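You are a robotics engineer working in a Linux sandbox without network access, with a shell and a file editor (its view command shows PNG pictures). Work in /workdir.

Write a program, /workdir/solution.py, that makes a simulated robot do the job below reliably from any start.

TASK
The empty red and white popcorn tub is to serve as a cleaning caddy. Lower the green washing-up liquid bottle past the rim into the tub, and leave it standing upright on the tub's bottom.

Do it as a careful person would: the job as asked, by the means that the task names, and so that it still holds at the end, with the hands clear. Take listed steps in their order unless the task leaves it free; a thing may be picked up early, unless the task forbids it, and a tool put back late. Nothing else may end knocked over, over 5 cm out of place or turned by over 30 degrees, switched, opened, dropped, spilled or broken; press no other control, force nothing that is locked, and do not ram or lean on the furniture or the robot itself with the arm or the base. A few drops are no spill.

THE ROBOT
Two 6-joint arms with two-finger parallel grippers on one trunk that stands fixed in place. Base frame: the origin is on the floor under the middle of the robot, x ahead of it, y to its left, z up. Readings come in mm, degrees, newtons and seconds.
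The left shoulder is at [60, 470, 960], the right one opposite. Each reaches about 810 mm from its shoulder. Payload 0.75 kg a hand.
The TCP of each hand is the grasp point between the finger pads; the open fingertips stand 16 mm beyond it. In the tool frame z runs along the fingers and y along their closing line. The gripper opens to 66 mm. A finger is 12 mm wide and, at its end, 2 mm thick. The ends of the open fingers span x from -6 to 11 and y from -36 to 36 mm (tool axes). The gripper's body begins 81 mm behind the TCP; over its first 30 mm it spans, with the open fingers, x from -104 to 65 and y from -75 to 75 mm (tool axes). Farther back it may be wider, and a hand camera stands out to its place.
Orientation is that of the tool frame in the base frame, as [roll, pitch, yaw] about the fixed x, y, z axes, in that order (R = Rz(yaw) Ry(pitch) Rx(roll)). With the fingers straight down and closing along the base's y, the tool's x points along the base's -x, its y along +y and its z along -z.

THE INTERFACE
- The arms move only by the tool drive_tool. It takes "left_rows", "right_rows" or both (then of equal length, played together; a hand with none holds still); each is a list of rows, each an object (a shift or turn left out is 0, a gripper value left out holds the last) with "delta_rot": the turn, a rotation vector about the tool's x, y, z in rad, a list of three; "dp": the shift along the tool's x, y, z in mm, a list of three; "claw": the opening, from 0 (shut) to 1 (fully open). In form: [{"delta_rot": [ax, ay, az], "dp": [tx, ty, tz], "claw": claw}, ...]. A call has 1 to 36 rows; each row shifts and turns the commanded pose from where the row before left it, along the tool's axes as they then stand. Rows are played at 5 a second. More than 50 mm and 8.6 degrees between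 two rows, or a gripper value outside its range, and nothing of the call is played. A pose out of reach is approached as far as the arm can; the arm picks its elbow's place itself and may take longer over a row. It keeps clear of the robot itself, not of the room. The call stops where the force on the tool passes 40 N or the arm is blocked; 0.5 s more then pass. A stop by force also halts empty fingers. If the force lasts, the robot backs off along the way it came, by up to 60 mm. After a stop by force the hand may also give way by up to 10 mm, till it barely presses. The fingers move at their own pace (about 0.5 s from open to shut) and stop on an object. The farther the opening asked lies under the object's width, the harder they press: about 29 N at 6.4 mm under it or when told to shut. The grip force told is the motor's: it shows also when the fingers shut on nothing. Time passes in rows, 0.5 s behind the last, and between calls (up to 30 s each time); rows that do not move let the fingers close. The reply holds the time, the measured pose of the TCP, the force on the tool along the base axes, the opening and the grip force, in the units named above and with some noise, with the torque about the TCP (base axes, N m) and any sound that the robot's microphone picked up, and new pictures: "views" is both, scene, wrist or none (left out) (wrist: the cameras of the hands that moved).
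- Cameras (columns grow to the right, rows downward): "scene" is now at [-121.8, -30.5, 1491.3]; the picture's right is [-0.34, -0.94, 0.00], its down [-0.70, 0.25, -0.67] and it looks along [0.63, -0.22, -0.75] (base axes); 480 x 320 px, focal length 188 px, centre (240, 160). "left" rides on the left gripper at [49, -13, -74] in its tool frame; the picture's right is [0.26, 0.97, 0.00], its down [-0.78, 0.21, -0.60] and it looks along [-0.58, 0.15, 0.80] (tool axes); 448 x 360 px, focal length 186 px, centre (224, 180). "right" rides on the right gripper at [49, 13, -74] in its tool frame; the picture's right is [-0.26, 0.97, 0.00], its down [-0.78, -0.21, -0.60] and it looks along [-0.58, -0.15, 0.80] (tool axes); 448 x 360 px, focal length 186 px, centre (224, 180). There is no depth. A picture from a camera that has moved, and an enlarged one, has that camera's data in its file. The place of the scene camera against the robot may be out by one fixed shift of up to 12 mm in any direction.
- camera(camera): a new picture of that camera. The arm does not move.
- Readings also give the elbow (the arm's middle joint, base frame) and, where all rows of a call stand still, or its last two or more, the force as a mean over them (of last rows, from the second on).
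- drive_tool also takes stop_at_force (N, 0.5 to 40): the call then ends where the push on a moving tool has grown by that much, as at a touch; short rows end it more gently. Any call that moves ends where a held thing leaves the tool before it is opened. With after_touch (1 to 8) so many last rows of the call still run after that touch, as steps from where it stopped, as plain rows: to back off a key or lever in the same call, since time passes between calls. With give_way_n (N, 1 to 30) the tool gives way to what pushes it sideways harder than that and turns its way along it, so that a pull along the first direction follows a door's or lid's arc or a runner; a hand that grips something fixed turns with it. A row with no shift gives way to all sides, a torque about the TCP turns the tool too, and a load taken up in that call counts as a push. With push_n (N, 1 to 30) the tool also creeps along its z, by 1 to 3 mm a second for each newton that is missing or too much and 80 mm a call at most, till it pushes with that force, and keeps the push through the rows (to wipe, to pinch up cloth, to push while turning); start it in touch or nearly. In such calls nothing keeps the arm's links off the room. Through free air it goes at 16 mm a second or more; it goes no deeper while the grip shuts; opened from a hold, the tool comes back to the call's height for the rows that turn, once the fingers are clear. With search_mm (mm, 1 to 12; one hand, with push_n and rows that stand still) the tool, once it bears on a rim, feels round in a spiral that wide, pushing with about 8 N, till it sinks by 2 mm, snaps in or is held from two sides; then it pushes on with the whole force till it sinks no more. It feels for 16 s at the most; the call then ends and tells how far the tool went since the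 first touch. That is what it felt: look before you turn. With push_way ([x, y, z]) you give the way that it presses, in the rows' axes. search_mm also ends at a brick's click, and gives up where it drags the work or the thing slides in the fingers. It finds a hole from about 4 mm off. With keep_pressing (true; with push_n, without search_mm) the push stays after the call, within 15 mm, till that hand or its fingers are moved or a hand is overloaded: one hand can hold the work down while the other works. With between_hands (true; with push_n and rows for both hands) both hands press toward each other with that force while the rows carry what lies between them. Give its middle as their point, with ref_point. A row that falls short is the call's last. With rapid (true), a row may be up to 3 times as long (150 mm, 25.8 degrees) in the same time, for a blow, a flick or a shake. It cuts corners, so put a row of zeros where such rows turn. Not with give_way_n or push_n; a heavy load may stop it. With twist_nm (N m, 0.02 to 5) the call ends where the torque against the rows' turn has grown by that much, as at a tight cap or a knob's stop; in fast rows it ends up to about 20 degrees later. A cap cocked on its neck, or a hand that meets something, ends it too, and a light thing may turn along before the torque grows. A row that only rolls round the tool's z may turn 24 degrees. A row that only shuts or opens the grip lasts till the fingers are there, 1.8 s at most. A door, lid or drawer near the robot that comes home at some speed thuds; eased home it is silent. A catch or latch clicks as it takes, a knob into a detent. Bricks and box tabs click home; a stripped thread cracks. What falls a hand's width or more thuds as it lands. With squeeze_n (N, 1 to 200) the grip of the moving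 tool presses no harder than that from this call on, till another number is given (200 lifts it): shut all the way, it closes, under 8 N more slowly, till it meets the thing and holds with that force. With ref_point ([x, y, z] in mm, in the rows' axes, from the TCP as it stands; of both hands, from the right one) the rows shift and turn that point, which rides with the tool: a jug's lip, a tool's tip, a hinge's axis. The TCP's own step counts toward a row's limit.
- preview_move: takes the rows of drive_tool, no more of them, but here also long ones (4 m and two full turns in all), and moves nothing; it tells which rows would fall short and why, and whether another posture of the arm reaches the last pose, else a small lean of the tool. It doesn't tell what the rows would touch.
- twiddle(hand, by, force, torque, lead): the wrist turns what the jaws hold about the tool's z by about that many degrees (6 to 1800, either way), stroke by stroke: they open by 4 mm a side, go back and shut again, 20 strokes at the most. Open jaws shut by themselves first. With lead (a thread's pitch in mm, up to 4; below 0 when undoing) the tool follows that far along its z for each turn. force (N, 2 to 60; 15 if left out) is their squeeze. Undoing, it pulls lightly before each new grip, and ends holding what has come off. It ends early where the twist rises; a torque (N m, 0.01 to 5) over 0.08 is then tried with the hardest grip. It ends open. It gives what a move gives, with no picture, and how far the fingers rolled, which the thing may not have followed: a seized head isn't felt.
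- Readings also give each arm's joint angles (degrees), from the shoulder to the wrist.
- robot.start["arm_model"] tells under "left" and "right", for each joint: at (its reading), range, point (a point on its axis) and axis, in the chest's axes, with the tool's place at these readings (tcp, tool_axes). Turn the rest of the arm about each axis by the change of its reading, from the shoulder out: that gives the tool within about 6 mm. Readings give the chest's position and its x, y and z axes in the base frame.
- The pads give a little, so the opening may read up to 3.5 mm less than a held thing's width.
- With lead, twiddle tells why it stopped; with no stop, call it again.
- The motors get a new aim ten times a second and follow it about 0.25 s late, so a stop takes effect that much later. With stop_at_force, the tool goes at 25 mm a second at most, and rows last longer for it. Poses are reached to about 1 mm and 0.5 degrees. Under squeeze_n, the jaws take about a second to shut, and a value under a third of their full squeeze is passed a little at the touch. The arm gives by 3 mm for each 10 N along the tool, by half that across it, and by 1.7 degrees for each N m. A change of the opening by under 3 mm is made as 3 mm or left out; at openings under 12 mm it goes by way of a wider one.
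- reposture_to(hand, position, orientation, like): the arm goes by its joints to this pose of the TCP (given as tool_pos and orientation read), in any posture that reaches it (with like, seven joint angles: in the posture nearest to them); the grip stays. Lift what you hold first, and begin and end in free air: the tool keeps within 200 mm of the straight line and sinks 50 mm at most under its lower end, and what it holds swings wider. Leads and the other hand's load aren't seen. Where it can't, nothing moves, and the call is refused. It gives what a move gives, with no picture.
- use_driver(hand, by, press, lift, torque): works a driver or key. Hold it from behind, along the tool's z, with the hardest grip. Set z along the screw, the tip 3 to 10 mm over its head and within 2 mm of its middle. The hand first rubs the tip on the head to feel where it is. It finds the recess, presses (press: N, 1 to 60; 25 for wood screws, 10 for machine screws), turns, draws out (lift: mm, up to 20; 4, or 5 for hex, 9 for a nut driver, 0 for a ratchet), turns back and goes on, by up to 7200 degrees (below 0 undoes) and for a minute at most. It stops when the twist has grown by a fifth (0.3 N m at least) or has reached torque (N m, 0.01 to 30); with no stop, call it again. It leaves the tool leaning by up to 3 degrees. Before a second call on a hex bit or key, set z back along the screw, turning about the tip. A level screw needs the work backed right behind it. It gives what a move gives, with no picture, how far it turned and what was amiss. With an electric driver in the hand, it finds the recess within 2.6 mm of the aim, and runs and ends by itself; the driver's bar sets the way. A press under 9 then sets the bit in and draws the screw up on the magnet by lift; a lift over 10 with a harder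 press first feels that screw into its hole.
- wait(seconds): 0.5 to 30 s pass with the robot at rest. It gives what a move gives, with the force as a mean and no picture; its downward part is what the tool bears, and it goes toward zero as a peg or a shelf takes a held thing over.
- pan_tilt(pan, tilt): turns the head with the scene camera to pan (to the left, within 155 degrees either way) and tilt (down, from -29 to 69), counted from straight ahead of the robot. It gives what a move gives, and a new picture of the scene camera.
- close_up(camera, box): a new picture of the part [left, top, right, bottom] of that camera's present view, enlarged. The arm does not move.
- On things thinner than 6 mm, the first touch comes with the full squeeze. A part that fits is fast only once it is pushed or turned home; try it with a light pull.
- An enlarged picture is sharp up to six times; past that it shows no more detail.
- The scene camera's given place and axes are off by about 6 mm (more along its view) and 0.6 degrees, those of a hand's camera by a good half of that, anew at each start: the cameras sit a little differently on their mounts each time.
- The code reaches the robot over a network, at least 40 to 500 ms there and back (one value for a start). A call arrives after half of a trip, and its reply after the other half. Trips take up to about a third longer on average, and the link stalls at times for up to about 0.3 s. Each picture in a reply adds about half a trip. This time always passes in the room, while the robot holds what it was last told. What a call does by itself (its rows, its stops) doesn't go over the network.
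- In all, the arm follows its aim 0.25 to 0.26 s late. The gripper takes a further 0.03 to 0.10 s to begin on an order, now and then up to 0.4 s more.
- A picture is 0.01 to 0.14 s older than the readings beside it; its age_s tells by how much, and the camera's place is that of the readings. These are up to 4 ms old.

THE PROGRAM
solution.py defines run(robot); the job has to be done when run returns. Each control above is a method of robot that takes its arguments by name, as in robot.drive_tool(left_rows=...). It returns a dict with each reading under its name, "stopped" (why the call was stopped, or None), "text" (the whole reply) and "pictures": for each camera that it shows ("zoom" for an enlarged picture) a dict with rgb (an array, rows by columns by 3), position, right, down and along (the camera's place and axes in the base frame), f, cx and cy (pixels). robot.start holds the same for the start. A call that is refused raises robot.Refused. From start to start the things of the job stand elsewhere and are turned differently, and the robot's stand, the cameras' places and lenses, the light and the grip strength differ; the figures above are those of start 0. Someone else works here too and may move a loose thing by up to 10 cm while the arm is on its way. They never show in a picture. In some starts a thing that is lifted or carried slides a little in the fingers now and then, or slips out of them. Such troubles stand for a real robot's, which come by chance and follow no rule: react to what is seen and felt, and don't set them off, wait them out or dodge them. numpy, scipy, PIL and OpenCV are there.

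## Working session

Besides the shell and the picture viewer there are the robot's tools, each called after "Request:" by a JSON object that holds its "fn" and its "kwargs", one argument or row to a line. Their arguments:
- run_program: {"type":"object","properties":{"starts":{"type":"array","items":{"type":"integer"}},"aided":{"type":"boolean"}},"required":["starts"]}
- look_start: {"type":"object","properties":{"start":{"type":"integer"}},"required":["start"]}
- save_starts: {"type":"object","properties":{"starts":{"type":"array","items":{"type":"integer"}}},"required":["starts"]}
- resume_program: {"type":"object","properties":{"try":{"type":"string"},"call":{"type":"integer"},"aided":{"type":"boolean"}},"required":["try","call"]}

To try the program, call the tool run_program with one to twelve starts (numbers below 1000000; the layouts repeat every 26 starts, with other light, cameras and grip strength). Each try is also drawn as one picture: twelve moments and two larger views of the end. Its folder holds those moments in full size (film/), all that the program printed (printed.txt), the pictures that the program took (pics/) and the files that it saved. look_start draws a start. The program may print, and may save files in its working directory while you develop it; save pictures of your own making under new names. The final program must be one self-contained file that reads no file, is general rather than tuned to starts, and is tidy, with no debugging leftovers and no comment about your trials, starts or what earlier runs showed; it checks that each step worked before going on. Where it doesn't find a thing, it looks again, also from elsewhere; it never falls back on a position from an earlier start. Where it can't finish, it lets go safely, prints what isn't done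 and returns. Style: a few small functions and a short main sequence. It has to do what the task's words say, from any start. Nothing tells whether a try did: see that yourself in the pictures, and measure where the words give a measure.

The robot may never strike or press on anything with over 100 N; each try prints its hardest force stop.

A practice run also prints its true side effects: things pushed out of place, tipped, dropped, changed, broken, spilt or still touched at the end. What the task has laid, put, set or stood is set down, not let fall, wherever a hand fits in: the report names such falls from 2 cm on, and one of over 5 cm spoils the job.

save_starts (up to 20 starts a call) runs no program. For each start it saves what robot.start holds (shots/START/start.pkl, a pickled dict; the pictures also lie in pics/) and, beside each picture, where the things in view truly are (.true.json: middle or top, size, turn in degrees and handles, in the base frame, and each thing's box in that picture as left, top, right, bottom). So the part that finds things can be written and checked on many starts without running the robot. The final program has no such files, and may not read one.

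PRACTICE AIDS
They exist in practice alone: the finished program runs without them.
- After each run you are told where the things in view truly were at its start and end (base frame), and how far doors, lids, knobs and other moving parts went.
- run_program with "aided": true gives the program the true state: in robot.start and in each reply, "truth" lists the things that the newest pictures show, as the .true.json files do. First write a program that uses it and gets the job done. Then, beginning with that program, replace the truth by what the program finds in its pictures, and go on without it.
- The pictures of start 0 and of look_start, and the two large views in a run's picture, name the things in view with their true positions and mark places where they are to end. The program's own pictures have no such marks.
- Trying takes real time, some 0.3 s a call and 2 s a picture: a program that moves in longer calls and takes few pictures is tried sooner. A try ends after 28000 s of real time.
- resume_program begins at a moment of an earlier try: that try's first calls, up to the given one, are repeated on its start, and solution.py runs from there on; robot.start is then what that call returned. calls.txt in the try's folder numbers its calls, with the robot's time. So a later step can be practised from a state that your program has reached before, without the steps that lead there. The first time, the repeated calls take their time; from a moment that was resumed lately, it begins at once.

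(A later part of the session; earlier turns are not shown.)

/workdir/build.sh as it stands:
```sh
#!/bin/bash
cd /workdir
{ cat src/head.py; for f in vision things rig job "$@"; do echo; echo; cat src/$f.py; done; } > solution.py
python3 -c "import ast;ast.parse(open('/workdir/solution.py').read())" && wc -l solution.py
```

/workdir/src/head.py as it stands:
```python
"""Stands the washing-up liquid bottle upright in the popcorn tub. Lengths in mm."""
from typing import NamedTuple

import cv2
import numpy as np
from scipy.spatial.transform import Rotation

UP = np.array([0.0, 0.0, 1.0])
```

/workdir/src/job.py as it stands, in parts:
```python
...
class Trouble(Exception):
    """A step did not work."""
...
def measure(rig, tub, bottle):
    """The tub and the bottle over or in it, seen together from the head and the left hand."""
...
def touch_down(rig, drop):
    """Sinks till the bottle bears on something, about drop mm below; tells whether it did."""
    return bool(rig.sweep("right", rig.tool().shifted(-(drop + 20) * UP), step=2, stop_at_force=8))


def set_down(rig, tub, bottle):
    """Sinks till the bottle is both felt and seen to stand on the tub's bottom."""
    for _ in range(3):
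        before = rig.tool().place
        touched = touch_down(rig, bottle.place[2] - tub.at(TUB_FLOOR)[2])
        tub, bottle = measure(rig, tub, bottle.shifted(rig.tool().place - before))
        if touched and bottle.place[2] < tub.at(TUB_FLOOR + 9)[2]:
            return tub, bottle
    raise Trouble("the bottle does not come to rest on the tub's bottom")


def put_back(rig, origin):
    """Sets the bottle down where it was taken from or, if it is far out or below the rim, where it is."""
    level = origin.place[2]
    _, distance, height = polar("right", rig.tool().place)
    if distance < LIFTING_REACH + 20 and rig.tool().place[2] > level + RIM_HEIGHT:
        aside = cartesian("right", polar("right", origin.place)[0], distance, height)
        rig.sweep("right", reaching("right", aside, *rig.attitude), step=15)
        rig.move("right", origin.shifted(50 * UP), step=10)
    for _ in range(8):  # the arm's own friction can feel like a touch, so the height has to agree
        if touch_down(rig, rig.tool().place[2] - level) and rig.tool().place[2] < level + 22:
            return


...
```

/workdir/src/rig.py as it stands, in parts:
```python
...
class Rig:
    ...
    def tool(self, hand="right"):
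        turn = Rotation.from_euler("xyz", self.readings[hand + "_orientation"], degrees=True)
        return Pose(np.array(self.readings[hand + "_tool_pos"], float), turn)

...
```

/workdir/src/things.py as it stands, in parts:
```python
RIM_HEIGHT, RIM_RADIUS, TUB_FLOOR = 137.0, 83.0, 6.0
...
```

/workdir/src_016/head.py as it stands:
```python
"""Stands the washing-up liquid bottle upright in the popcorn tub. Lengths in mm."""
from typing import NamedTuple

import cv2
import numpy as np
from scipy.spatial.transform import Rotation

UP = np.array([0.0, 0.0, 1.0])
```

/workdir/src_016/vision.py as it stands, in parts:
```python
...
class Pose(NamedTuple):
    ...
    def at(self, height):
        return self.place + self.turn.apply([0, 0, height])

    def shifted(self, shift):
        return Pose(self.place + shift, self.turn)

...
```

```bash
cd /workdir && cat src/vision.py src/things.py
```

```text
GREEN, WHITE, RED, BLACK, STRIPED, LABELLED = range(6)


def ramp(value, low, high):
    return np.clip((value - low) / (high - low), 0, 1)


def colours(rgb):
    """How well each colour fits each of the colour classes."""
    r, g, b = np.moveaxis(rgb, -1, 0)
    top, low = rgb.max(-1), rgb.min(-1)
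    chroma = (top - low) / (top + 10)
    green = ramp((g - np.maximum(r, b)) / (g + 10), 0.08, 0.2)
    white = ramp(chroma, 0.48, 0.34) * ramp(top, 60, 90) * (1 - green)
    red = ramp((g - b) / np.maximum(r - b, 1), 0.36, 0.24) * ramp((r - np.maximum(g, b)) / (r + 10), 0.2, 0.35)
    black = ramp(chroma, 0.4, 0.3) * ramp(top, 90, 60)
    return np.stack([green, white, red, black, np.maximum(white, red), np.maximum(white, green)], -1)


class View:
    """A picture with its camera."""

    def __init__(self, picture):
        self.rgb = cv2.GaussianBlur(picture["rgb"].astype(np.float32), (0, 0), 0.8)
        self.eye = np.array(picture["position"], float)
        self.axes = np.array([picture["right"], picture["down"], picture["along"]], float)
        self.f = picture["f"]
        self.centre = np.array([picture["cx"], picture["cy"]])
        self.size = np.array(self.rgb.shape[1::-1])

    def project(self, points):
        local = (points - self.eye) @ self.axes.T
        depth = np.maximum(local[..., 2], 1.0)
        return self.centre + self.f * local[..., :2] / depth[..., None], depth

    def ray(self, pixel):
        """The step along a pixel's line of sight for each mm of depth."""
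        return np.append((pixel - self.centre) / self.f, 1) @ self.axes

    def register(self, seen, known):
        """Shifts and turns the camera so that a thing seen at one pose stands at the known one."""
        turn = known.turn * seen.turn.inv()
        self.eye, self.axes = known.place + turn.apply(self.eye - seen.place), turn.apply(self.axes)

    def sample(self, pixels):
        pixels = pixels.astype(np.float32) - 0.5
        return cv2.remap(self.rgb, pixels[..., 0], pixels[..., 1], cv2.INTER_LINEAR, borderMode=cv2.BORDER_REPLICATE)


class Pose(NamedTuple):
    """Where the middle of a thing's foot (or the TCP) is, and how the thing is turned."""
    place: np.ndarray
    turn: Rotation

    def at(self, height):
        return self.place + self.turn.apply([0, 0, height])

    def shifted(self, shift):
        return Pose(self.place + shift, self.turn)

    def tilt(self):
        return np.degrees(np.arccos(np.clip(self.turn.apply(UP)[2], -1, 1)))


class Shape:
    """A body of oval sections, given as rows of (height, half width, half thickness)."""

    def __init__(self, profile, paint, squareness=0.0):
        rows = np.array(profile, float)
        along = np.r_[0, np.cumsum(np.linalg.norm(np.diff(rows[:, :2], axis=0), axis=1))]
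        steps = np.linspace(0, along[-1], int(along[-1] / 1.5))
        z, a, b = (np.interp(steps, along, column)[:, None] for column in rows.T)
        angle = np.linspace(0, 2 * np.pi, 97)
        bulge = 1 + squareness * (a / b - 1) * np.sin(2 * angle) ** 2
        self.points = np.stack(np.broadcast_arrays(a * bulge * np.cos(angle), b * bulge * np.sin(angle), z), -1)
        ring = self.points[:, :-1]
        tangent = (np.roll(ring, -1, 1) - np.roll(ring, 1, 1))[:, np.r_[:96, 0]]
        normals = np.cross(tangent, np.gradient(self.points, axis=0))
        self.normals = normals / np.linalg.norm(normals, axis=-1, keepdims=True)
        self.rings = self.points[np.searchsorted(steps, along[1:-1]), ::3]
        self.paint = paint

    def mask(self, pose, view):
        pixels, _ = view.project(self.rings @ pose.turn.as_matrix().T + pose.place)
        pixels = (np.clip(pixels - 0.5, -4000, 4000) * 8).astype(np.int32)
        mask = np.zeros(view.rgb.shape[:2], np.uint8)
        for pair in zip(pixels, pixels[1:]):
            cv2.fillConvexPoly(mask, cv2.convexHull(np.vstack(pair)), 1, shift=3)
        return mask

    def outline(self, pose, view):
        """Points on the outline in that view, their outward directions in the picture and their colour classes."""
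        turn = pose.turn.as_matrix()
        facing = (self.normals * ((view.eye - pose.place) @ turn - self.points)).sum(-1)
        both = np.concatenate([self.points, self.normals], -1)
        found = []
        for one, other in ((np.s_[:-1], np.s_[1:]), (np.s_[:, :-1], np.s_[:, 1:])):
            flips = facing[one] * facing[other] < 0
            share = (facing[one][flips] / (facing[one] - facing[other])[flips])[:, None]
            found.append(both[one][flips] * (1 - share) + both[other][flips] * share)
        local, normals = np.split(np.vstack(found), 2, axis=1)
        points = local @ turn.T + pose.place
        pixels, depth = view.project(points)
        outward = normals @ turn.T @ view.axes[:2].T
        outward /= np.linalg.norm(outward, axis=1, keepdims=True) + 1e-9
        keep = np.flatnonzero((depth > 20) & np.all((pixels > 4) & (pixels < view.size - 4), axis=1))
        column, row = (pixels[keep] + 2.5 * outward[keep]).astype(int).T
        keep = keep[self.mask(pose, view)[row, column] == 0]
        keep = keep[np.unique((pixels[keep] // 3) @ [1, 1000], return_index=True)[1]]
        return points[keep], outward[keep], self.paint(local[keep])


def edge_offsets(view, points, outward, paint, reach):
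    """How far outward (mm) the true edge lies from each point, NaN where none shows within reach,
    and which of the points the black robot covers."""
    pixels, depth = view.project(points)
    span = max(3, int(reach * view.f / np.median(depth)))
    steps = np.arange(-span - 4, span + 5)
    lines = view.sample(pixels[:, None] + steps[:, None] * outward[:, None])
    classes = colours(lines)
    own = cv2.morphologyEx(classes[np.arange(len(points)), :, paint], cv2.MORPH_CLOSE, np.ones((1, 7)))
    inside, outside = (own[:, :-8] + own[:, 2:-6]) / 2, (own[:, 6:-2] + own[:, 8:]) / 2
    change = np.linalg.norm(np.sqrt(lines[:, 2:]) - np.sqrt(lines[:, :-2]), axis=-1)
    clear = inside * (1 - outside) * (1 - classes[:, 7:-1, BLACK])
    best = (change[:, 3:-3] * clear * np.exp(-(steps[4:-4] / span) ** 2 / 2)).argmax(1)
    each = np.arange(len(points))
    before, peak, after = (change[each, best + k] for k in (2, 3, 4))
    fine = np.clip((after - before) / (2 * np.maximum(2 * peak - before - after, 1e-3)), -1, 1)
    offsets = np.where((clear[each, best] > 0.3) & (peak > 0.6), (best - span + fine) * depth / view.f, np.nan)
    return offsets, np.isnan(offsets) & (classes[:, [span + 1, span + 7], BLACK].max(1) > 0.5)


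def fit(shape, guess, views, spread, hidden=None):
    """Moves a guess till the shape's outline lies on the edges in the views.

    spread: how far the guess may be out along x, y, z (mm) and about them (degrees).
    hidden: tells which points something else hides from an eye.
    Returns the pose and the share of its visible outline that lies on an edge.
    """
    stiffness = np.diag(np.r_[spread[:3], np.radians(spread[3:])] ** -2.0)
    pose, support = guess, 0.0
    for reach in (30, 20, 14, 10, 7, 5, 3, 3):
        slopes, misses, covered = [], [], 0
        for view in views:
            points, outward, paint = shape.outline(pose, view)
            if hidden:
                shown = ~hidden(points, view.eye)
                points, outward, paint = points[shown], outward[shown], paint[shown]
            if len(points) < 10:
                continue
            lean = (outward * (view.project(points)[0] - view.centre)).sum(1) / view.f
            push = np.c_[outward, -lean] @ view.axes
            slopes.append(np.c_[push, np.cross(points - pose.place, push)])
            offsets, dark = edge_offsets(view, points, outward, paint, reach)
            misses.append(offsets)
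            covered += dark.sum()
        if not slopes:
            return guess, 0.0
        slope, miss = np.vstack(slopes), np.concatenate(misses)
        seen = np.isfinite(miss)
        slope, miss = slope[seen], miss[seen]
        drift = np.r_[pose.place - guess.place, (pose.turn * guess.turn.inv()).as_rotvec()]
        step = np.zeros(6)
        for scale in reach * np.array([1, 0.6, 0.4, 0.25, 0.25]):
            weight = 60 / len(seen) / scale ** 2 / (1 + ((miss - slope @ step) / scale) ** 2)
            step = np.linalg.solve((slope.T * weight) @ slope + stiffness, (slope.T * weight) @ miss - stiffness @ drift)
        pose = Pose(pose.place + step[:3], Rotation.from_rotvec(step[3:]) * pose.turn)
        support = np.exp(-((miss - slope @ step) / 2.2) ** 2).sum() / max(len(seen) - covered, len(seen) / 2)
    return pose, support


def best_fit(shape, guesses, views, spread, hidden=None):
    """The best of the fits from several guesses, or None where the views do not show the shape."""
    fits = [fit(shape, guess, views, spread, hidden) for guess in guesses]
    pose, support = max(fits, key=lambda found: found[1], default=(None, 0))
    return pose if support > 0.4 else None
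RIM_HEIGHT, RIM_RADIUS, TUB_FLOOR = 137.0, 83.0, 6.0
COLLAR_HEIGHT = 202.0  # the middle of the white collar under the nozzle

TUB = Shape(
    [(0, 1, 1), (0, 63, 63), (132, 80, 80), (133, 82.3, 82.3), (134.5, 83, 83), (136, 82.3, 82.3), (137, 81, 81),
     (137, 1, 1)],
    lambda points: np.where(points[:, 2] > 130, WHITE, STRIPED))
BOTTLE = Shape(
    [(0, 1, 1), (0, 33.1, 17.5), (4, 37.4, 24), (12, 37.5, 24.6), (30, 38.1, 25.2), (50, 37.2, 23.3), (70, 33, 24),
     (90, 36.9, 25), (110, 38.9, 25), (125, 38.6, 25), (140, 34.6, 21.5), (155, 27.7, 18.5), (170, 21.6, 17),
     (183, 15.5, 15), (194.4, 13, 13), (194.4, 15.5, 15.5), (210.1, 15.5, 15.5), (210.1, 9.6, 9.6), (223, 9.6, 9.6),
     (225, 7, 7), (225, 1, 1)],
    lambda points: np.select([points[:, 2] > 193, abs(points[:, 2] - 65) < 33], [WHITE, LABELLED], GREEN),
    squareness=0.2)


def upright(place, yaw=0.0):
    return Pose(place, Rotation.from_euler("z", yaw, degrees=True))


def patches(view, colour):
    """The pixels of the largest patches of a colour; narrow gaps do not part them."""
    mask = (colours(view.rgb)[..., colour] > 0.5).astype(np.uint8)
    gap = int(view.f / 55)
    count, labels = cv2.connectedComponents(cv2.morphologyEx(mask, cv2.MORPH_CLOSE, np.ones((gap, gap))))
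    found = [np.argwhere(labels == label)[:, ::-1] + 0.5 for label in range(1, count)]
    return sorted((pixels for pixels in found if len(pixels) > 2 * gap ** 2), key=len, reverse=True)[:6]


def tub_guesses(view):
    """Places for the tub behind each red patch, as far off as its width tells."""
    for pixels in patches(view, RED):
        ray = view.ray(pixels.mean(0))
        for width in (120, 145):
            wall = view.eye + ray * view.f * width / (np.ptp(pixels[:, 0]) + 1)
            yield upright(wall + 55 * np.r_[ray[:2] / np.linalg.norm(ray[:2]), -1])


def bottle_guesses(view, level):
    """Poses for a bottle that stands at this height behind each green patch."""
    for pixels in patches(view, GREEN):
        ray = view.ray(pixels.mean(0))
        for height in (95, 135):
            middle = view.eye + ray * (level + height - view.eye[2]) / ray[2]
            for yaw in (0, 60, 120):
                yield upright(middle - height * UP, yaw)


def behind_wall(tub):
    """A test for the points that the tub's wall hides from an eye above it."""
    def hidden(points, eye):
        rim = tub.at(RIM_HEIGHT)
        crossing = eye + (points - eye) * ((rim[2] - eye[2]) / (points[:, 2] - eye[2]))[:, None]
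        inside = np.linalg.norm((points - rim)[:, :2], axis=1) < RIM_RADIUS
        return inside & (points[:, 2] < rim[2]) & (np.linalg.norm(crossing - rim, axis=1) > RIM_RADIUS - 10)
    return hidden


def nearby(pose, step):
    """A pose and its neighbours along each axis."""
    return [pose.shifted(shift) for shift in step * np.vstack([np.zeros(3), np.eye(3), -np.eye(3)])]
```

```bash
cd /workdir && cat src/debug.py && for f in g2 g3 g5 g8; do echo "--- $f"; cat $f.py; done; ls | head -50
```

```text
np.set_printoptions(precision=1,suppress=True,linewidth=200)
_F=open('debug.txt','w')
def _p(*a): _print(*a,file=_F,flush=True)
_print=print
def print(*a): _print(*a); _p('>>>',*a)
_TRUE={}; _RIG=[None]
def _note(r):
    for t in r.get('truth',[]) or []:
        if 'centre' in t and t['name'] in('washing-up liquid','popcorn tub'): _TRUE[t['name'][0]]=t
    return r
class _Spy:
    def __init__(s,r): s._r=r; s.n=0; _note(r.start)
    def __getattr__(s,k):
        a=getattr(s._r,k)
        if k in('start','Refused'): return a
        def f(**kw):
            r=_note(a(**kw)); s.n+=1
            if k=='drive_tool' and 'right_rows' in kw:
                _p(f"  #{s.n} t{r['time_s']:.0f} n{len(kw['right_rows'])} p",np.array(r['right_tool_pos']),'j',np.array(r['right_joint angles'])[[1,4,5]],'F',np.array(r['right_contact_force']),'gap',r['right_finger_gap'],r['right_grip_force'],(r['stopped'] or '')[:75])
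            return r
        return f
_fit=fit; _S=[]
def fit(*a,**k):
    r=_fit(*a,**k); _S.append(r[1]); return r
_bf=best_fit; _L=[]
def best_fit(shape,guesses,views,spread,hidden=None):
    _S.clear(); r=_bf(shape,guesses,views,spread,hidden); s=max(_S,default=0)
    k='w' if shape is BOTTLE else 'p'; t=_TRUE.get(k); h=112.5 if k=='w' else 67.5
    _L.append((k,r,[v.__dict__.copy() for v in views],dict(_TRUE)))
    _p('   fit',k,len(views),f'{s:.2f}',*(() if r is None else (r.at(h),f'tilt {r.tilt():.1f}')),*(('| err',r.at(h)-t['centre'],'tilt',t.get('tilt')) if t and r else ('| true',t and t['centre'])))
    return r
_me=measure
def measure(rig,tub,bottle):
    T,B=_me(rig,tub,bottle)
    if len(_TRUE)==2:
        _p('   MEAS foot',B.place-T.place,'relerr',(B.at(112.5)-T.at(67.5))-(np.array(_TRUE['w']['centre'])-_TRUE['p']['centre']),'tilt %.1f'%B.tilt(),_TRUE['w'].get('tilt'))
    else: _p('   MEAS foot',B.place-T.place,'tilt %.1f'%B.tilt())
    return T,B
_run=run
def run(robot):
    import pickle
    try: _run(_Spy(robot))
    finally:
        for k,r,vs,t in _L:
            for v in vs: v['rgb']=v['rgb'].astype(np.uint8)
        pickle.dump([(k,r and (r.place,r.turn.as_rotvec()),vs,t) for k,r,vs,t in _L],open('log.pkl','wb'))
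--- g2
import pickle,glob,sys,numpy as np,os
for d in sorted(sum([glob.glob(f'runs/{p}_*') for p in sys.argv[1:]],[])):
    if not os.path.exists(d+'/log.pkl'): continue
    try: L=pickle.load(open(d+'/log.pkl','rb')); L[0][3]
    except Exception as e: print(d,'skip'); continue
    P=[];W=[]
    for k,r,vs,t in L:
        if 'p' in t:
            c=(*t['p']['centre'],t['p']['yaw'])
            if not P or P[-1]!=c: P.append(c)
        if 'w' in t:
            c=(*t['w']['centre'],t['w']['yaw'])
            if (not W or W[-1]!=c) and c[2]<812: W.append(c)
    print(d,'tub',P,'bottle',W)
--- g3
import glob,sys,re,numpy as np
for d in sorted(sum([glob.glob(f'runs/{p}_*') for p in sys.argv[1:]],[])):
    try: txt=open(d+'/debug.txt').read().split('\n')
    except: continue
    seqs=[];cur=None;S={}
    for l in txt:
        m=re.search(r'fit (\w) (\d) ([\d.]+)',l)
        if m: S.setdefault(m.group(1)+m.group(2),[]).append(float(m.group(3)))
        m=re.search(r'p \[(.*?)\].*gap ([\d.]+)',l)
        if not m: continue
        g=float(m.group(2)); z=float(m.group(1).split()[2])
        if g<60:
            if cur is None: cur=[]; seqs.append(cur)
            cur.append((z,g))
        else: cur=None
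    s=seqs[-1]
    print(d[5:],'tries',len(seqs),'dz %.1f'%(s[-1][0]-s[0][0]-6),'gap',s[0][1],s[-1][1],'n',len(s),{k:min(v) for k,v in S.items()})
--- g5
import glob,sys,re,numpy as np
for d in sorted(sum([glob.glob(f'runs/{p}_*') for p in sys.argv[1:]],[])):
    t=open(d+'/debug.txt').read()
    E=np.array([[float(x) for x in m.split()] for m in re.findall(r'relerr \[(.*?)\]',t)])
    F=[m.split() for m in re.findall(r'MEAS foot \[(.*?)\]',t)]
    print(d[5:],'relerr max',np.abs(E).max(0) if len(E) else None,'feet',' '.join('(%.0f,%.0f,%.0f)'%tuple(map(float,f)) for f in F))
--- g8
import pickle,glob,sys,numpy as np,os
for d in sorted(sum([glob.glob(f'runs/{p}_*') for p in sys.argv[1:]],[])):
    try: L=pickle.load(open(d+'/log.pkl','rb'))
    except: continue
    W=[t['w'] for k,r,vs,t in L if k=='w' and len(vs)==2 and 'w' in t]
    if len(W)<2 or W[-1]['centre'][2]>820: continue
    a,b=W[-2:]; s=np.array(b['centre'])-a['centre']; u=np.array(b['centre'][:2])-[60,-470]; u/=np.linalg.norm(u)
    print(d[5:],'r%+.0f t%+.0f z%+.0f tilt %s'%(s[:2]@u,s[:2]@[-u[1],u[0]],s[2],a.get('tilt')),end=' | ')
an.py
build.sh
dev.py
g1.py
g2.py
g3.py
g4.py
g5.py
g6.py
g7.py
g8.py
mont.py
ov.py
pics
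pnp.py
prof.py
prof2.py
prof3.py
prof4.py
rect.py
rect2.py
rect3.py
rect4.py
rect5.py
runs
shots
solution.py
src
src_016
start0
t1.py
t2.py
t3.py
v1.py
v2.py
v3.py
v4.py
v5.py
```

```bash
cd /workdir && cp -r src src_023 && python3 - <<'E'
p='src/job.py'; s=open(p).read()
old=s[s.index('def set_down'):s.index('def put_back')]
new='''def set_down(rig, tub, bottle):
    """Sinks till the bottle is both felt and seen to stand on the tub's bottom."""
    for _ in range(3):
        before = rig.tool().place
        touch_down(rig, bottle.place[2] - tub.at(TUB_FLOOR)[2])
        touched = touch_down(rig, 0)  # the arm's own friction can feel like a touch, so it has to come again
        tub, bottle = measure(rig, tub, bottle.shifted(rig.tool().place - before))
        if touched and bottle.place[2] < tub.at(TUB_FLOOR + 9)[2]:
            return tub, bottle
    raise Trouble("the bottle does not come to rest on the tub's bottom")


'''
s=s.replace(old,new)
s=s.replace("    for _ in range(8):  # the arm's own friction can feel like a touch, so the height has to agree\n","    for _ in range(8):  # a touch counts only at the height where the bottle stood\n")
open(p,'w').write(s)
E
./build.sh debug
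```

```text
653 solution.py
```

Request:
{"fn": "run_program", "kwargs": {
  "starts": [132,133,84,156],
  "aided": true
}}

```text
start 132: the program ran to its end; ended at 61 s after 55 calls; force stops 0; side effects: none; picture: runs/024_start132/film.png
truly, at the start (base frame, mm): washing-up liquid middle [552.0, -138.0, 809.0], turned 172.0 degrees; lamp pull chain middle [618.0, 235.0, 954.0], slid to -0.0 (shut 0.0, open 20.0); table lamp shade middle [622.0, 269.0, 1117.0], turned to -0.0 degrees (shut 0.0, open 360.0); maraca middle [584.0, -464.0, 999.0], turned -81.0 degrees; popcorn tub middle [550.0, 34.0, 765.0], turned -97.0 degrees; table lamp middle [622.0, 253.0, 935.0], turned -90.0 degrees; ceramic cactus ornament middle [585.0, -421.0, 710.0], turned -90.0 degrees; maraca middle [662.0, -567.0, 999.0], turned -88.0 degrees
truly, at the end (base frame, mm): washing-up liquid middle [545.0, 42.0, 815.0], turned -177.0 degrees; maraca middle [584.0, -464.0, 999.0], turned -81.0 degrees; lamp pull chain middle [618.0, 235.0, 954.0], slid to -0.0 (shut 0.0, open 20.0); table lamp shade middle [622.0, 269.0, 1117.0], turned to -0.0 degrees (shut 0.0, open 360.0); table lamp middle [622.0, 253.0, 935.0], turned -90.0 degrees; maraca middle [662.0, -567.0, 999.0], turned -88.0 degrees; popcorn tub middle [550.0, 34.0, 765.0], turned -97.0 degrees; ceramic cactus ornament middle [585.0, -421.0, 710.0], turned -90.0 degrees; drinking straw middle [571.0, -561.0, 763.0], turned -90.0 degrees
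truly, parts that move: lamp pull chain slides from 0 (shut) to 20 (open) mm: -0 at the start, -0 to -0 on the way, -0 at the end; table lamp shade turns from 0 (shut) to 360 (open) degrees: -0 at the start, -0 to -0 on the way, -0 at the end; colouring book cover turns from 0 (shut) to 175 (open) degrees: -0 at the start, -0 to -0 on the way, -0 at the end; top chest drawer slides from 0 (shut) to 190 (open) mm: 0 at the start, 0 to 0 on the way, 0 at the end
Done: the bottle stands upright in the tub.

start 133: the program ran to its end; ended at 71 s after 53 calls; force stops 0; side effects: none; picture: runs/024_start133/film.png
truly, at the start (base frame, mm): washing-up liquid middle [568.0, -143.0, 809.0], turned -85.0 degrees; lamp pull chain middle [568.0, 235.0, 954.0], slid to -0.0 (shut 0.0, open 20.0); table lamp shade middle [572.0, 269.0, 1117.0], turned to -0.0 degrees (shut 0.0, open 360.0); table lamp middle [572.0, 253.0, 935.0], turned -90.0 degrees; popcorn tub middle [528.0, 50.0, 765.0], turned 5.0 degrees; maraca middle [534.0, -464.0, 999.0], turned -81.0 degrees; top chest drawer middle [522.0, 88.0, 563.0], slid to 0.0 (shut 0.0, open 190.0)
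truly, at the end (base frame, mm): washing-up liquid middle [533.0, 48.0, 815.0], turned -69.0 degrees; maraca middle [534.0, -464.0, 999.0], turned -81.0 degrees; table lamp shade middle [572.0, 269.0, 1117.0], turned to -0.0 degrees (shut 0.0, open 360.0); table lamp middle [572.0, 253.0, 935.0], turned -90.0 degrees; maraca middle [612.0, -567.0, 999.0], turned -88.0 degrees; popcorn tub middle [528.0, 50.0, 765.0], turned 5.0 degrees; colouring book middle [582.0, -457.0, 1288.0], turned -90.0 degrees; ceramic cactus ornament middle [535.0, -421.0, 710.0], turned -90.0 degrees; colouring book cover middle [582.0, -457.0, 1293.0], turned to -0.0 degrees (shut 0.0, open 175.0); drinking straw middle [521.0, -561.0, 763.0], turned -90.0 degrees; tall glass middle [512.0, -560.0, 750.0], turned -90.0 degrees
truly, parts that move: lamp pull chain slides from 0 (shut) to 20 (open) mm: -0 at the start, -0 to -0 on the way, -0 at the end; table lamp shade turns from 0 (shut) to 360 (open) degrees: -0 at the start, -0 to -0 on the way, -0 at the end; top chest drawer slides from 0 (shut) to 190 (open) mm: 0 at the start, 0 to 0 on the way, 0 at the end; colouring book cover turns from 0 (shut) to 175 (open) degrees: -0 at the start, -0 to -0 on the way, -0 at the end
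Done: the bottle stands upright in the tub.

start 84: the program ran to its end; ended at 61 s after 49 calls; force stops 0; side effects: none; picture: runs/024_start84/film.png
truly, at the start (base frame, mm): washing-up liquid middle [551.0, -204.0, 809.0], turned 177.0 degrees; lamp pull chain middle [618.0, 185.0, 954.0], slid to -0.0 (shut 0.0, open 20.0); table lamp shade middle [622.0, 219.0, 1117.0], turned to -0.0 degrees (shut 0.0, open 360.0); maraca middle [584.0, -514.0, 999.0], turned -81.0 degrees; popcorn tub middle [563.0, 2.0, 765.0], turned -88.0 degrees; table lamp middle [622.0, 203.0, 935.0], turned -90.0 degrees
truly, at the end (base frame, mm): washing-up liquid middle [564.0, 1.0, 815.0], turned -168.0 degrees; maraca middle [584.0, -514.0, 999.0], turned -81.0 degrees; lamp pull chain middle [618.0, 185.0, 954.0], slid to -0.0 (shut 0.0, open 20.0); table lamp shade middle [622.0, 219.0, 1117.0], turned to -0.0 degrees (shut 0.0, open 360.0); table lamp middle [622.0, 203.0, 935.0], turned -90.0 degrees; popcorn tub middle [563.0, 2.0, 765.0], turned -88.0 degrees; maraca middle [662.0, -617.0, 999.0], turned -88.0 degrees
truly, parts that move: lamp pull chain slides from 0 (shut) to 20 (open) mm: -0 at the start, -0 to -0 on the way, -0 at the end; table lamp shade turns from 0 (shut) to 360 (open) degrees: -0 at the start, -0 to -0 on the way, -0 at the end; colouring book cover turns from 0 (shut) to 175 (open) degrees: -0 at the start, -0 to -0 on the way, -0 at the end; top chest drawer slides from 0 (shut) to 190 (open) mm: 0 at the start, 0 to 0 on the way, 0 at the end
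Done: the bottle stands upright in the tub.

start 156: the program ran to its end; ended at 58 s after 53 calls; force stops 0; side effects: none; picture: runs/024_start156/film.png
truly, at the start (base frame, mm): washing-up liquid middle [446.0, -256.0, 809.0], turned -139.0 degrees; popcorn tub top [505.0, -72.0, 703.0], turned -175.0 degrees; lamp pull chain middle [518.0, 135.0, 954.0], slid to -0.0 (shut 0.0, open 20.0); maraca middle [484.0, -564.0, 999.0], turned -81.0 degrees; table lamp shade middle [522.0, 170.0, 1117.0], turned to -0.0 degrees (shut 0.0, open 360.0); table lamp middle [522.0, 153.0, 935.0], turned -90.0 degrees; popcorn tub middle [505.0, -72.0, 765.0], turned -175.0 degrees; ceramic cactus ornament middle [485.0, -521.0, 710.0], turned -90.0 degrees; tall glass middle [462.0, -660.0, 750.0], turned -90.0 degrees; colouring book middle [532.0, -557.0, 1288.0], turned -90.0 degrees; colouring book cover middle [532.0, -557.0, 1293.0], turned to -0.0 degrees (shut 0.0, open 175.0); potted cactus middle [632.0, -692.0, 1034.0], turned -90.0 degrees; top chest drawer middle [472.0, -12.0, 563.0], slid to 0.0 (shut 0.0, open 190.0)
truly, at the end (base frame, mm): washing-up liquid middle [506.0, -72.0, 815.0], turned -129.0 degrees; maraca middle [484.0, -564.0, 999.0], turned -81.0 degrees; lamp pull chain middle [518.0, 135.0, 954.0], slid to -0.0 (shut 0.0, open 20.0); table lamp shade middle [522.0, 170.0, 1117.0], turned to -0.0 degrees (shut 0.0, open 360.0); table lamp middle [522.0, 153.0, 935.0], turned -90.0 degrees; maraca middle [562.0, -667.0, 999.0], turned -88.0 degrees; ceramic cactus ornament middle [485.0, -521.0, 710.0], turned -90.0 degrees; colouring book middle [532.0, -557.0, 1288.0], turned -90.0 degrees; colouring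 book cover middle [532.0, -557.0, 1293.0], turned to -0.0 degrees (shut 0.0, open 175.0); popcorn tub middle [505.0, -72.0, 765.0], turned -175.0 degrees
truly, parts that move: lamp pull chain slides from 0 (shut) to 20 (open) mm: -0 at the start, -0 to -0 on the way, -0 at the end; table lamp shade turns from 0 (shut) to 360 (open) degrees: -0 at the start, -0 to -0 on the way, -0 at the end; colouring book cover turns from 0 (shut) to 175 (open) degrees: -0 at the start, -0 to -0 on the way, -0 at the end; top chest drawer slides from 0 (shut) to 190 (open) mm: 0 at the start, 0 to 0 on the way, 0 at the end
Done: the bottle stands upright in the tub.
```

```bash
cd /workdir && python3 g8.py 024; echo; python3 g5.py 024; for s in 132 133 84 156; do echo == $s; grep -E "^  #|MEAS|>>>" runs/024_start$s/debug.txt | tail -11 | cut -c1-200; done
```

```text
024_start132 r-2 t+5 z-2 tilt 2 | 024_start133 r-1 t-1 z-1 tilt 0 | 024_start156 r-1 t-6 z-1 tilt 3 | 024_start84 r+0 t+0 z-1 tilt 0 | 
024_start132 relerr max [6.  4.2 4. ] feet (-45,-57,194) (-2,-9,172) (9,-2,123) (4,2,68) (2,-4,23) (3,-3,6) (-9,16,5)
024_start133 relerr max [4.7 2.1 2.3] feet (-25,-56,199) (-7,-4,173) (2,2,122) (1,-2,71) (1,-3,21) (2,-3,8) (-1,2,7)
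024_start156 relerr max [6.3 3.1 2.2] feet (8,-28,183) (-3,-2,156) (8,3,108) (0,-4,54) (-1,-3,20) (1,-5,6) (2,-4,4)
024_start84 relerr max [3.2 3.3 1.1] feet (-14,-53,197) (0,-8,175) (7,3,126) (-3,3,72) (3,-5,24) (6,-8,5) (5,-3,5)
== 132
   MEAS foot [ 4.4  1.7 68.4] relerr [-0.3 -2.1 -0.6] tilt 1.1 3
  #44 t45 n4 p [564.1  32.6 932. ] j [ 45.3   0.2 -11.6] F [3.  4.5 0.8] gap 26.5 32.9 
   MEAS foot [ 2.1 -3.9 22.7] relerr [ 2.  -3.7 -0.4] tilt 2.2 3
  #47 t49 n19 p [564.3  33.4 914.4] j [ 47.4   0.  -14.6] F [-3.  -1.5 -1. ] gap 26.5 33.1 stopped in row 14 (right hand): the force on the tool changed by as much as
  #48 t51 n11 p [564.   33.8 914.4] j [ 47.4   0.  -14.4] F [-8.4 -6.7 -1.7] gap 26.5 32.7 stopped in row 5 (right hand): the force on the tool changed by as much as 
   MEAS foot [ 3.2 -2.8  6. ] relerr [ 2.9 -4.2 -1.1] tilt 2.4 2
  #51 t54 n9 p [562.6  35.2 914.1] j [ 47.4   0.8 -14.3] F [ 0.5 -0.8 -1. ] gap 65.5 0.0 
  #52 t57 n10 p [527.9   0.3 987. ] j [31.3 -0.9 -9.3] F [14.7 13.7 -4.1] gap 65.5 0.1 
  #53 t61 n15 p [ 278.5 -338.4 1029.6] j [-40.4   0.7  52.7] F [7.9 6.  5. ] gap 65.5 0.0 
   MEAS foot [-9.4 15.7  4.8] relerr [-2.1  3.8 -0.2] tilt 2.3 0
>>> Done: the bottle stands upright in the tub.
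== 133
   MEAS foot [ 1.4 -1.7 71.1] relerr [-3.5 -0.4  2.1] tilt 0.2 0
  #42 t55 n4 p [510.8  60.8 920.3] j [ 44.1  -1.4 -18.3] F [ 1.1 -0.5  0.1] gap 30.0 24.2 
   MEAS foot [ 1.  -2.6 21.1] relerr [-2.7 -0.4  2.1] tilt 0.6 0
  #45 t58 n18 p [511.3  60.7 907. ] j [ 45.6  -1.2 -19.8] F [-5.3 -6.1 -0.1] gap 30.0 24.2 stopped in row 7 (right hand): the force on the tool changed by as much as 
  #46 t60 n11 p [511.8  61.2 907.1] j [ 45.8  -0.8 -20. ] F [2.6 4.7 0.4] gap 30.0 23.9 stopped in row 2 (right hand): the force on the tool changed by as much as 
   MEAS foot [ 2.  -3.1  7.7] relerr [-2.8 -0.4  1.7] tilt 0.9 0
  #49 t64 n9 p [510.9  61.  905.3] j [ 45.8  -1.2 -19.8] F [ 3.   6.3 -0.2] gap 66.0 0.1 
  #50 t67 n10 p [480.5  23.3 979.6] j [ 29.5   0.5 -13.1] F [10.1 12.2 -6.6] gap 66.0 0.1 
  #51 t70 n14 p [ 280.6 -341.6 1027.8] j [-40.1   1.8  52.8] F [7.1 5.5 3.2] gap 66.0 0.0 
   MEAS foot [-1.   2.2  7.3] relerr [-4.7  2.1  2.3] tilt 1.2 0
>>> Done: the bottle stands upright in the tub.
== 84
   MEAS foot [-3.4  2.7 72.1] relerr [-0.4  0.1  0.1] tilt 0.6 0
  #38 t45 n4 p [554.1   0.5 930.1] j [ 40.8  -1.5 -20.1] F [3.2 3.8 2.4] gap 30.3 32.7 
   MEAS foot [ 3.2 -4.9 23.7] relerr [ 1.2 -2.1 -0.3] tilt 1.0 0
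  #41 t49 n19 p [554.7   0.5 911.2] j [ 43.   -1.  -22.5] F [-0.6  0.   0.8] gap 30.3 33.0 stopped in row 11 (right hand): the force on the tool changed by as much as
  #42 t50 n11 p [554.7   0.8 911.2] j [ 43.1  -1.2 -22.8] F [-1.1 -2.9 -0.1] gap 30.3 33.1 stopped in row 4 (right hand): the force on the tool changed by as much as 
   MEAS foot [ 6.4 -7.7  5.1] relerr [ 3.2 -3.3 -1. ] tilt 2.1 0
  #45 t54 n9 p [555.2   0.3 911.4] j [ 43.1  -0.7 -22.8] F [-5.7 -5.  -0.6] gap 66.0 0.1 
  #46 t57 n10 p [521.3 -33.  983.7] j [ 27.    0.4 -14. ] F [15.9 13.2 -6.5] gap 66.0 0.0 
  #47 t60 n14 p [ 281.1 -338.8 1031.5] j [-39.9   0.5  53.2] F [10.4  6.8  4.5] gap 66.0 0.0 
   MEAS foot [ 4.6 -3.4  5.2] relerr [ 1.2 -1.1  0.2] tilt 1.4 0
>>> Done: the bottle stands upright in the tub.
== 156
   MEAS foot [ 0.  -4.1 54. ] relerr [ 2.2 -2.1 -1. ] tilt 2.1 2
  #42 t43 n3 p [481.9 -51.1 926.9] j [ 29.1   0.5 -34.9] F [-0.9 -2.6  1.9] gap 30.1 24.8 
   MEAS foot [-0.9 -3.2 19.5] relerr [ 1.1 -2.2 -0.7] tilt 2.6 3
  #45 t47 n17 p [482.3 -50.5 912.7] j [ 31.5   0.5 -37.9] F [-5.2 -5.   3.4] gap 30.1 25.7 stopped in row 11 (right hand): the force on the tool changed by as much as
  #46 t49 n11 p [482.5 -49.2 912.5] j [ 32.1  -0.3 -39.8] F [-4.2 -4.  -1.4] gap 30.1 25.0 stopped in row 6 (right hand): the force on the tool changed by as much as 
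   MEAS foot [ 1.1 -4.8  5.7] relerr [ 1.6 -3.1 -0.6] tilt 3.5 3
  #49 t52 n9 p [482.2 -50.2 908.7] j [ 32.1  -0.3 -38.5] F [-4.  -4.1 -2.6] gap 65.9 0.0 
  #50 t55 n10 p [447.1 -83.2 990.3] j [ 12.8   0.2 -22.4] F [ 8.5 11.3 -5.7] gap 65.9 0.0 
  #51 t58 n11 p [ 280.2 -339.7 1025.5] j [-40.1   1.3  52.2] F [8.1 6.9 2.9] gap 65.9 0.1 
   MEAS foot [ 2.5 -4.4  4. ] relerr [ 1.5 -2.5 -1. ] tilt 0.9 0
>>> Done: the bottle stands upright in the tub.
```

```bash
cd /workdir && ./build.sh && grep -n -E "truth|pickle|open\(|debug|_p\(" solution.py; python3 -m pyflakes solution.py 2>&1 | head; awk 'length>125' solution.py | wc -l; grep -n "#" solution.py
```

```text
605 solution.py
python3.13: No module named pyflakes
0
190:COLLAR_HEIGHT = 202.0  # the middle of the white collar under the nozzle
282:        self.lenses = dict(robot.start["pictures"])  # each camera's latest whole picture
283:        self.landmarks = {}  # for a camera that holds still: where it saw a thing, and where that thing is
284:        self.attitude = np.zeros(2)  # the pitch and roll at which the right hand carries its load
338:GAZES = ((-10, 45), (-30, 45), (10, 45), (-10, 30), (-10, 60))  # the head's pan and tilt
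339:LOOKOUTS = ((300, 0, 62), (270, 90, 70))  # the left hand's distance, height and pitch from its shoulder
340:REST = np.array([280.0, -340.0, 1020.0])  # where the right hand is clear of everything
341:PITCH = 12.0  # of the fingers on the collar: this keeps the hand above the rim
343:LIFTING_REACH = 625.0  # farther out, the shoulder can hold and lower the bottle but hardly raise it
344:COLLAR_GAP, NOZZLE_GAP = 21.0, 8.0  # the least openings with these parts between the fingers
411:    # The wall hides a sunk bottle's foot, so while the fingers hold it, it is taken to keep its lean.
476:    for _ in range(3):  # the tool's turn and its place depend on each other
534:        touched = touch_down(rig, 0)  # the arm's own friction can feel like a touch, so it has to come again
549:    for _ in range(8):  # a touch counts only at the height where the bottle stood
```

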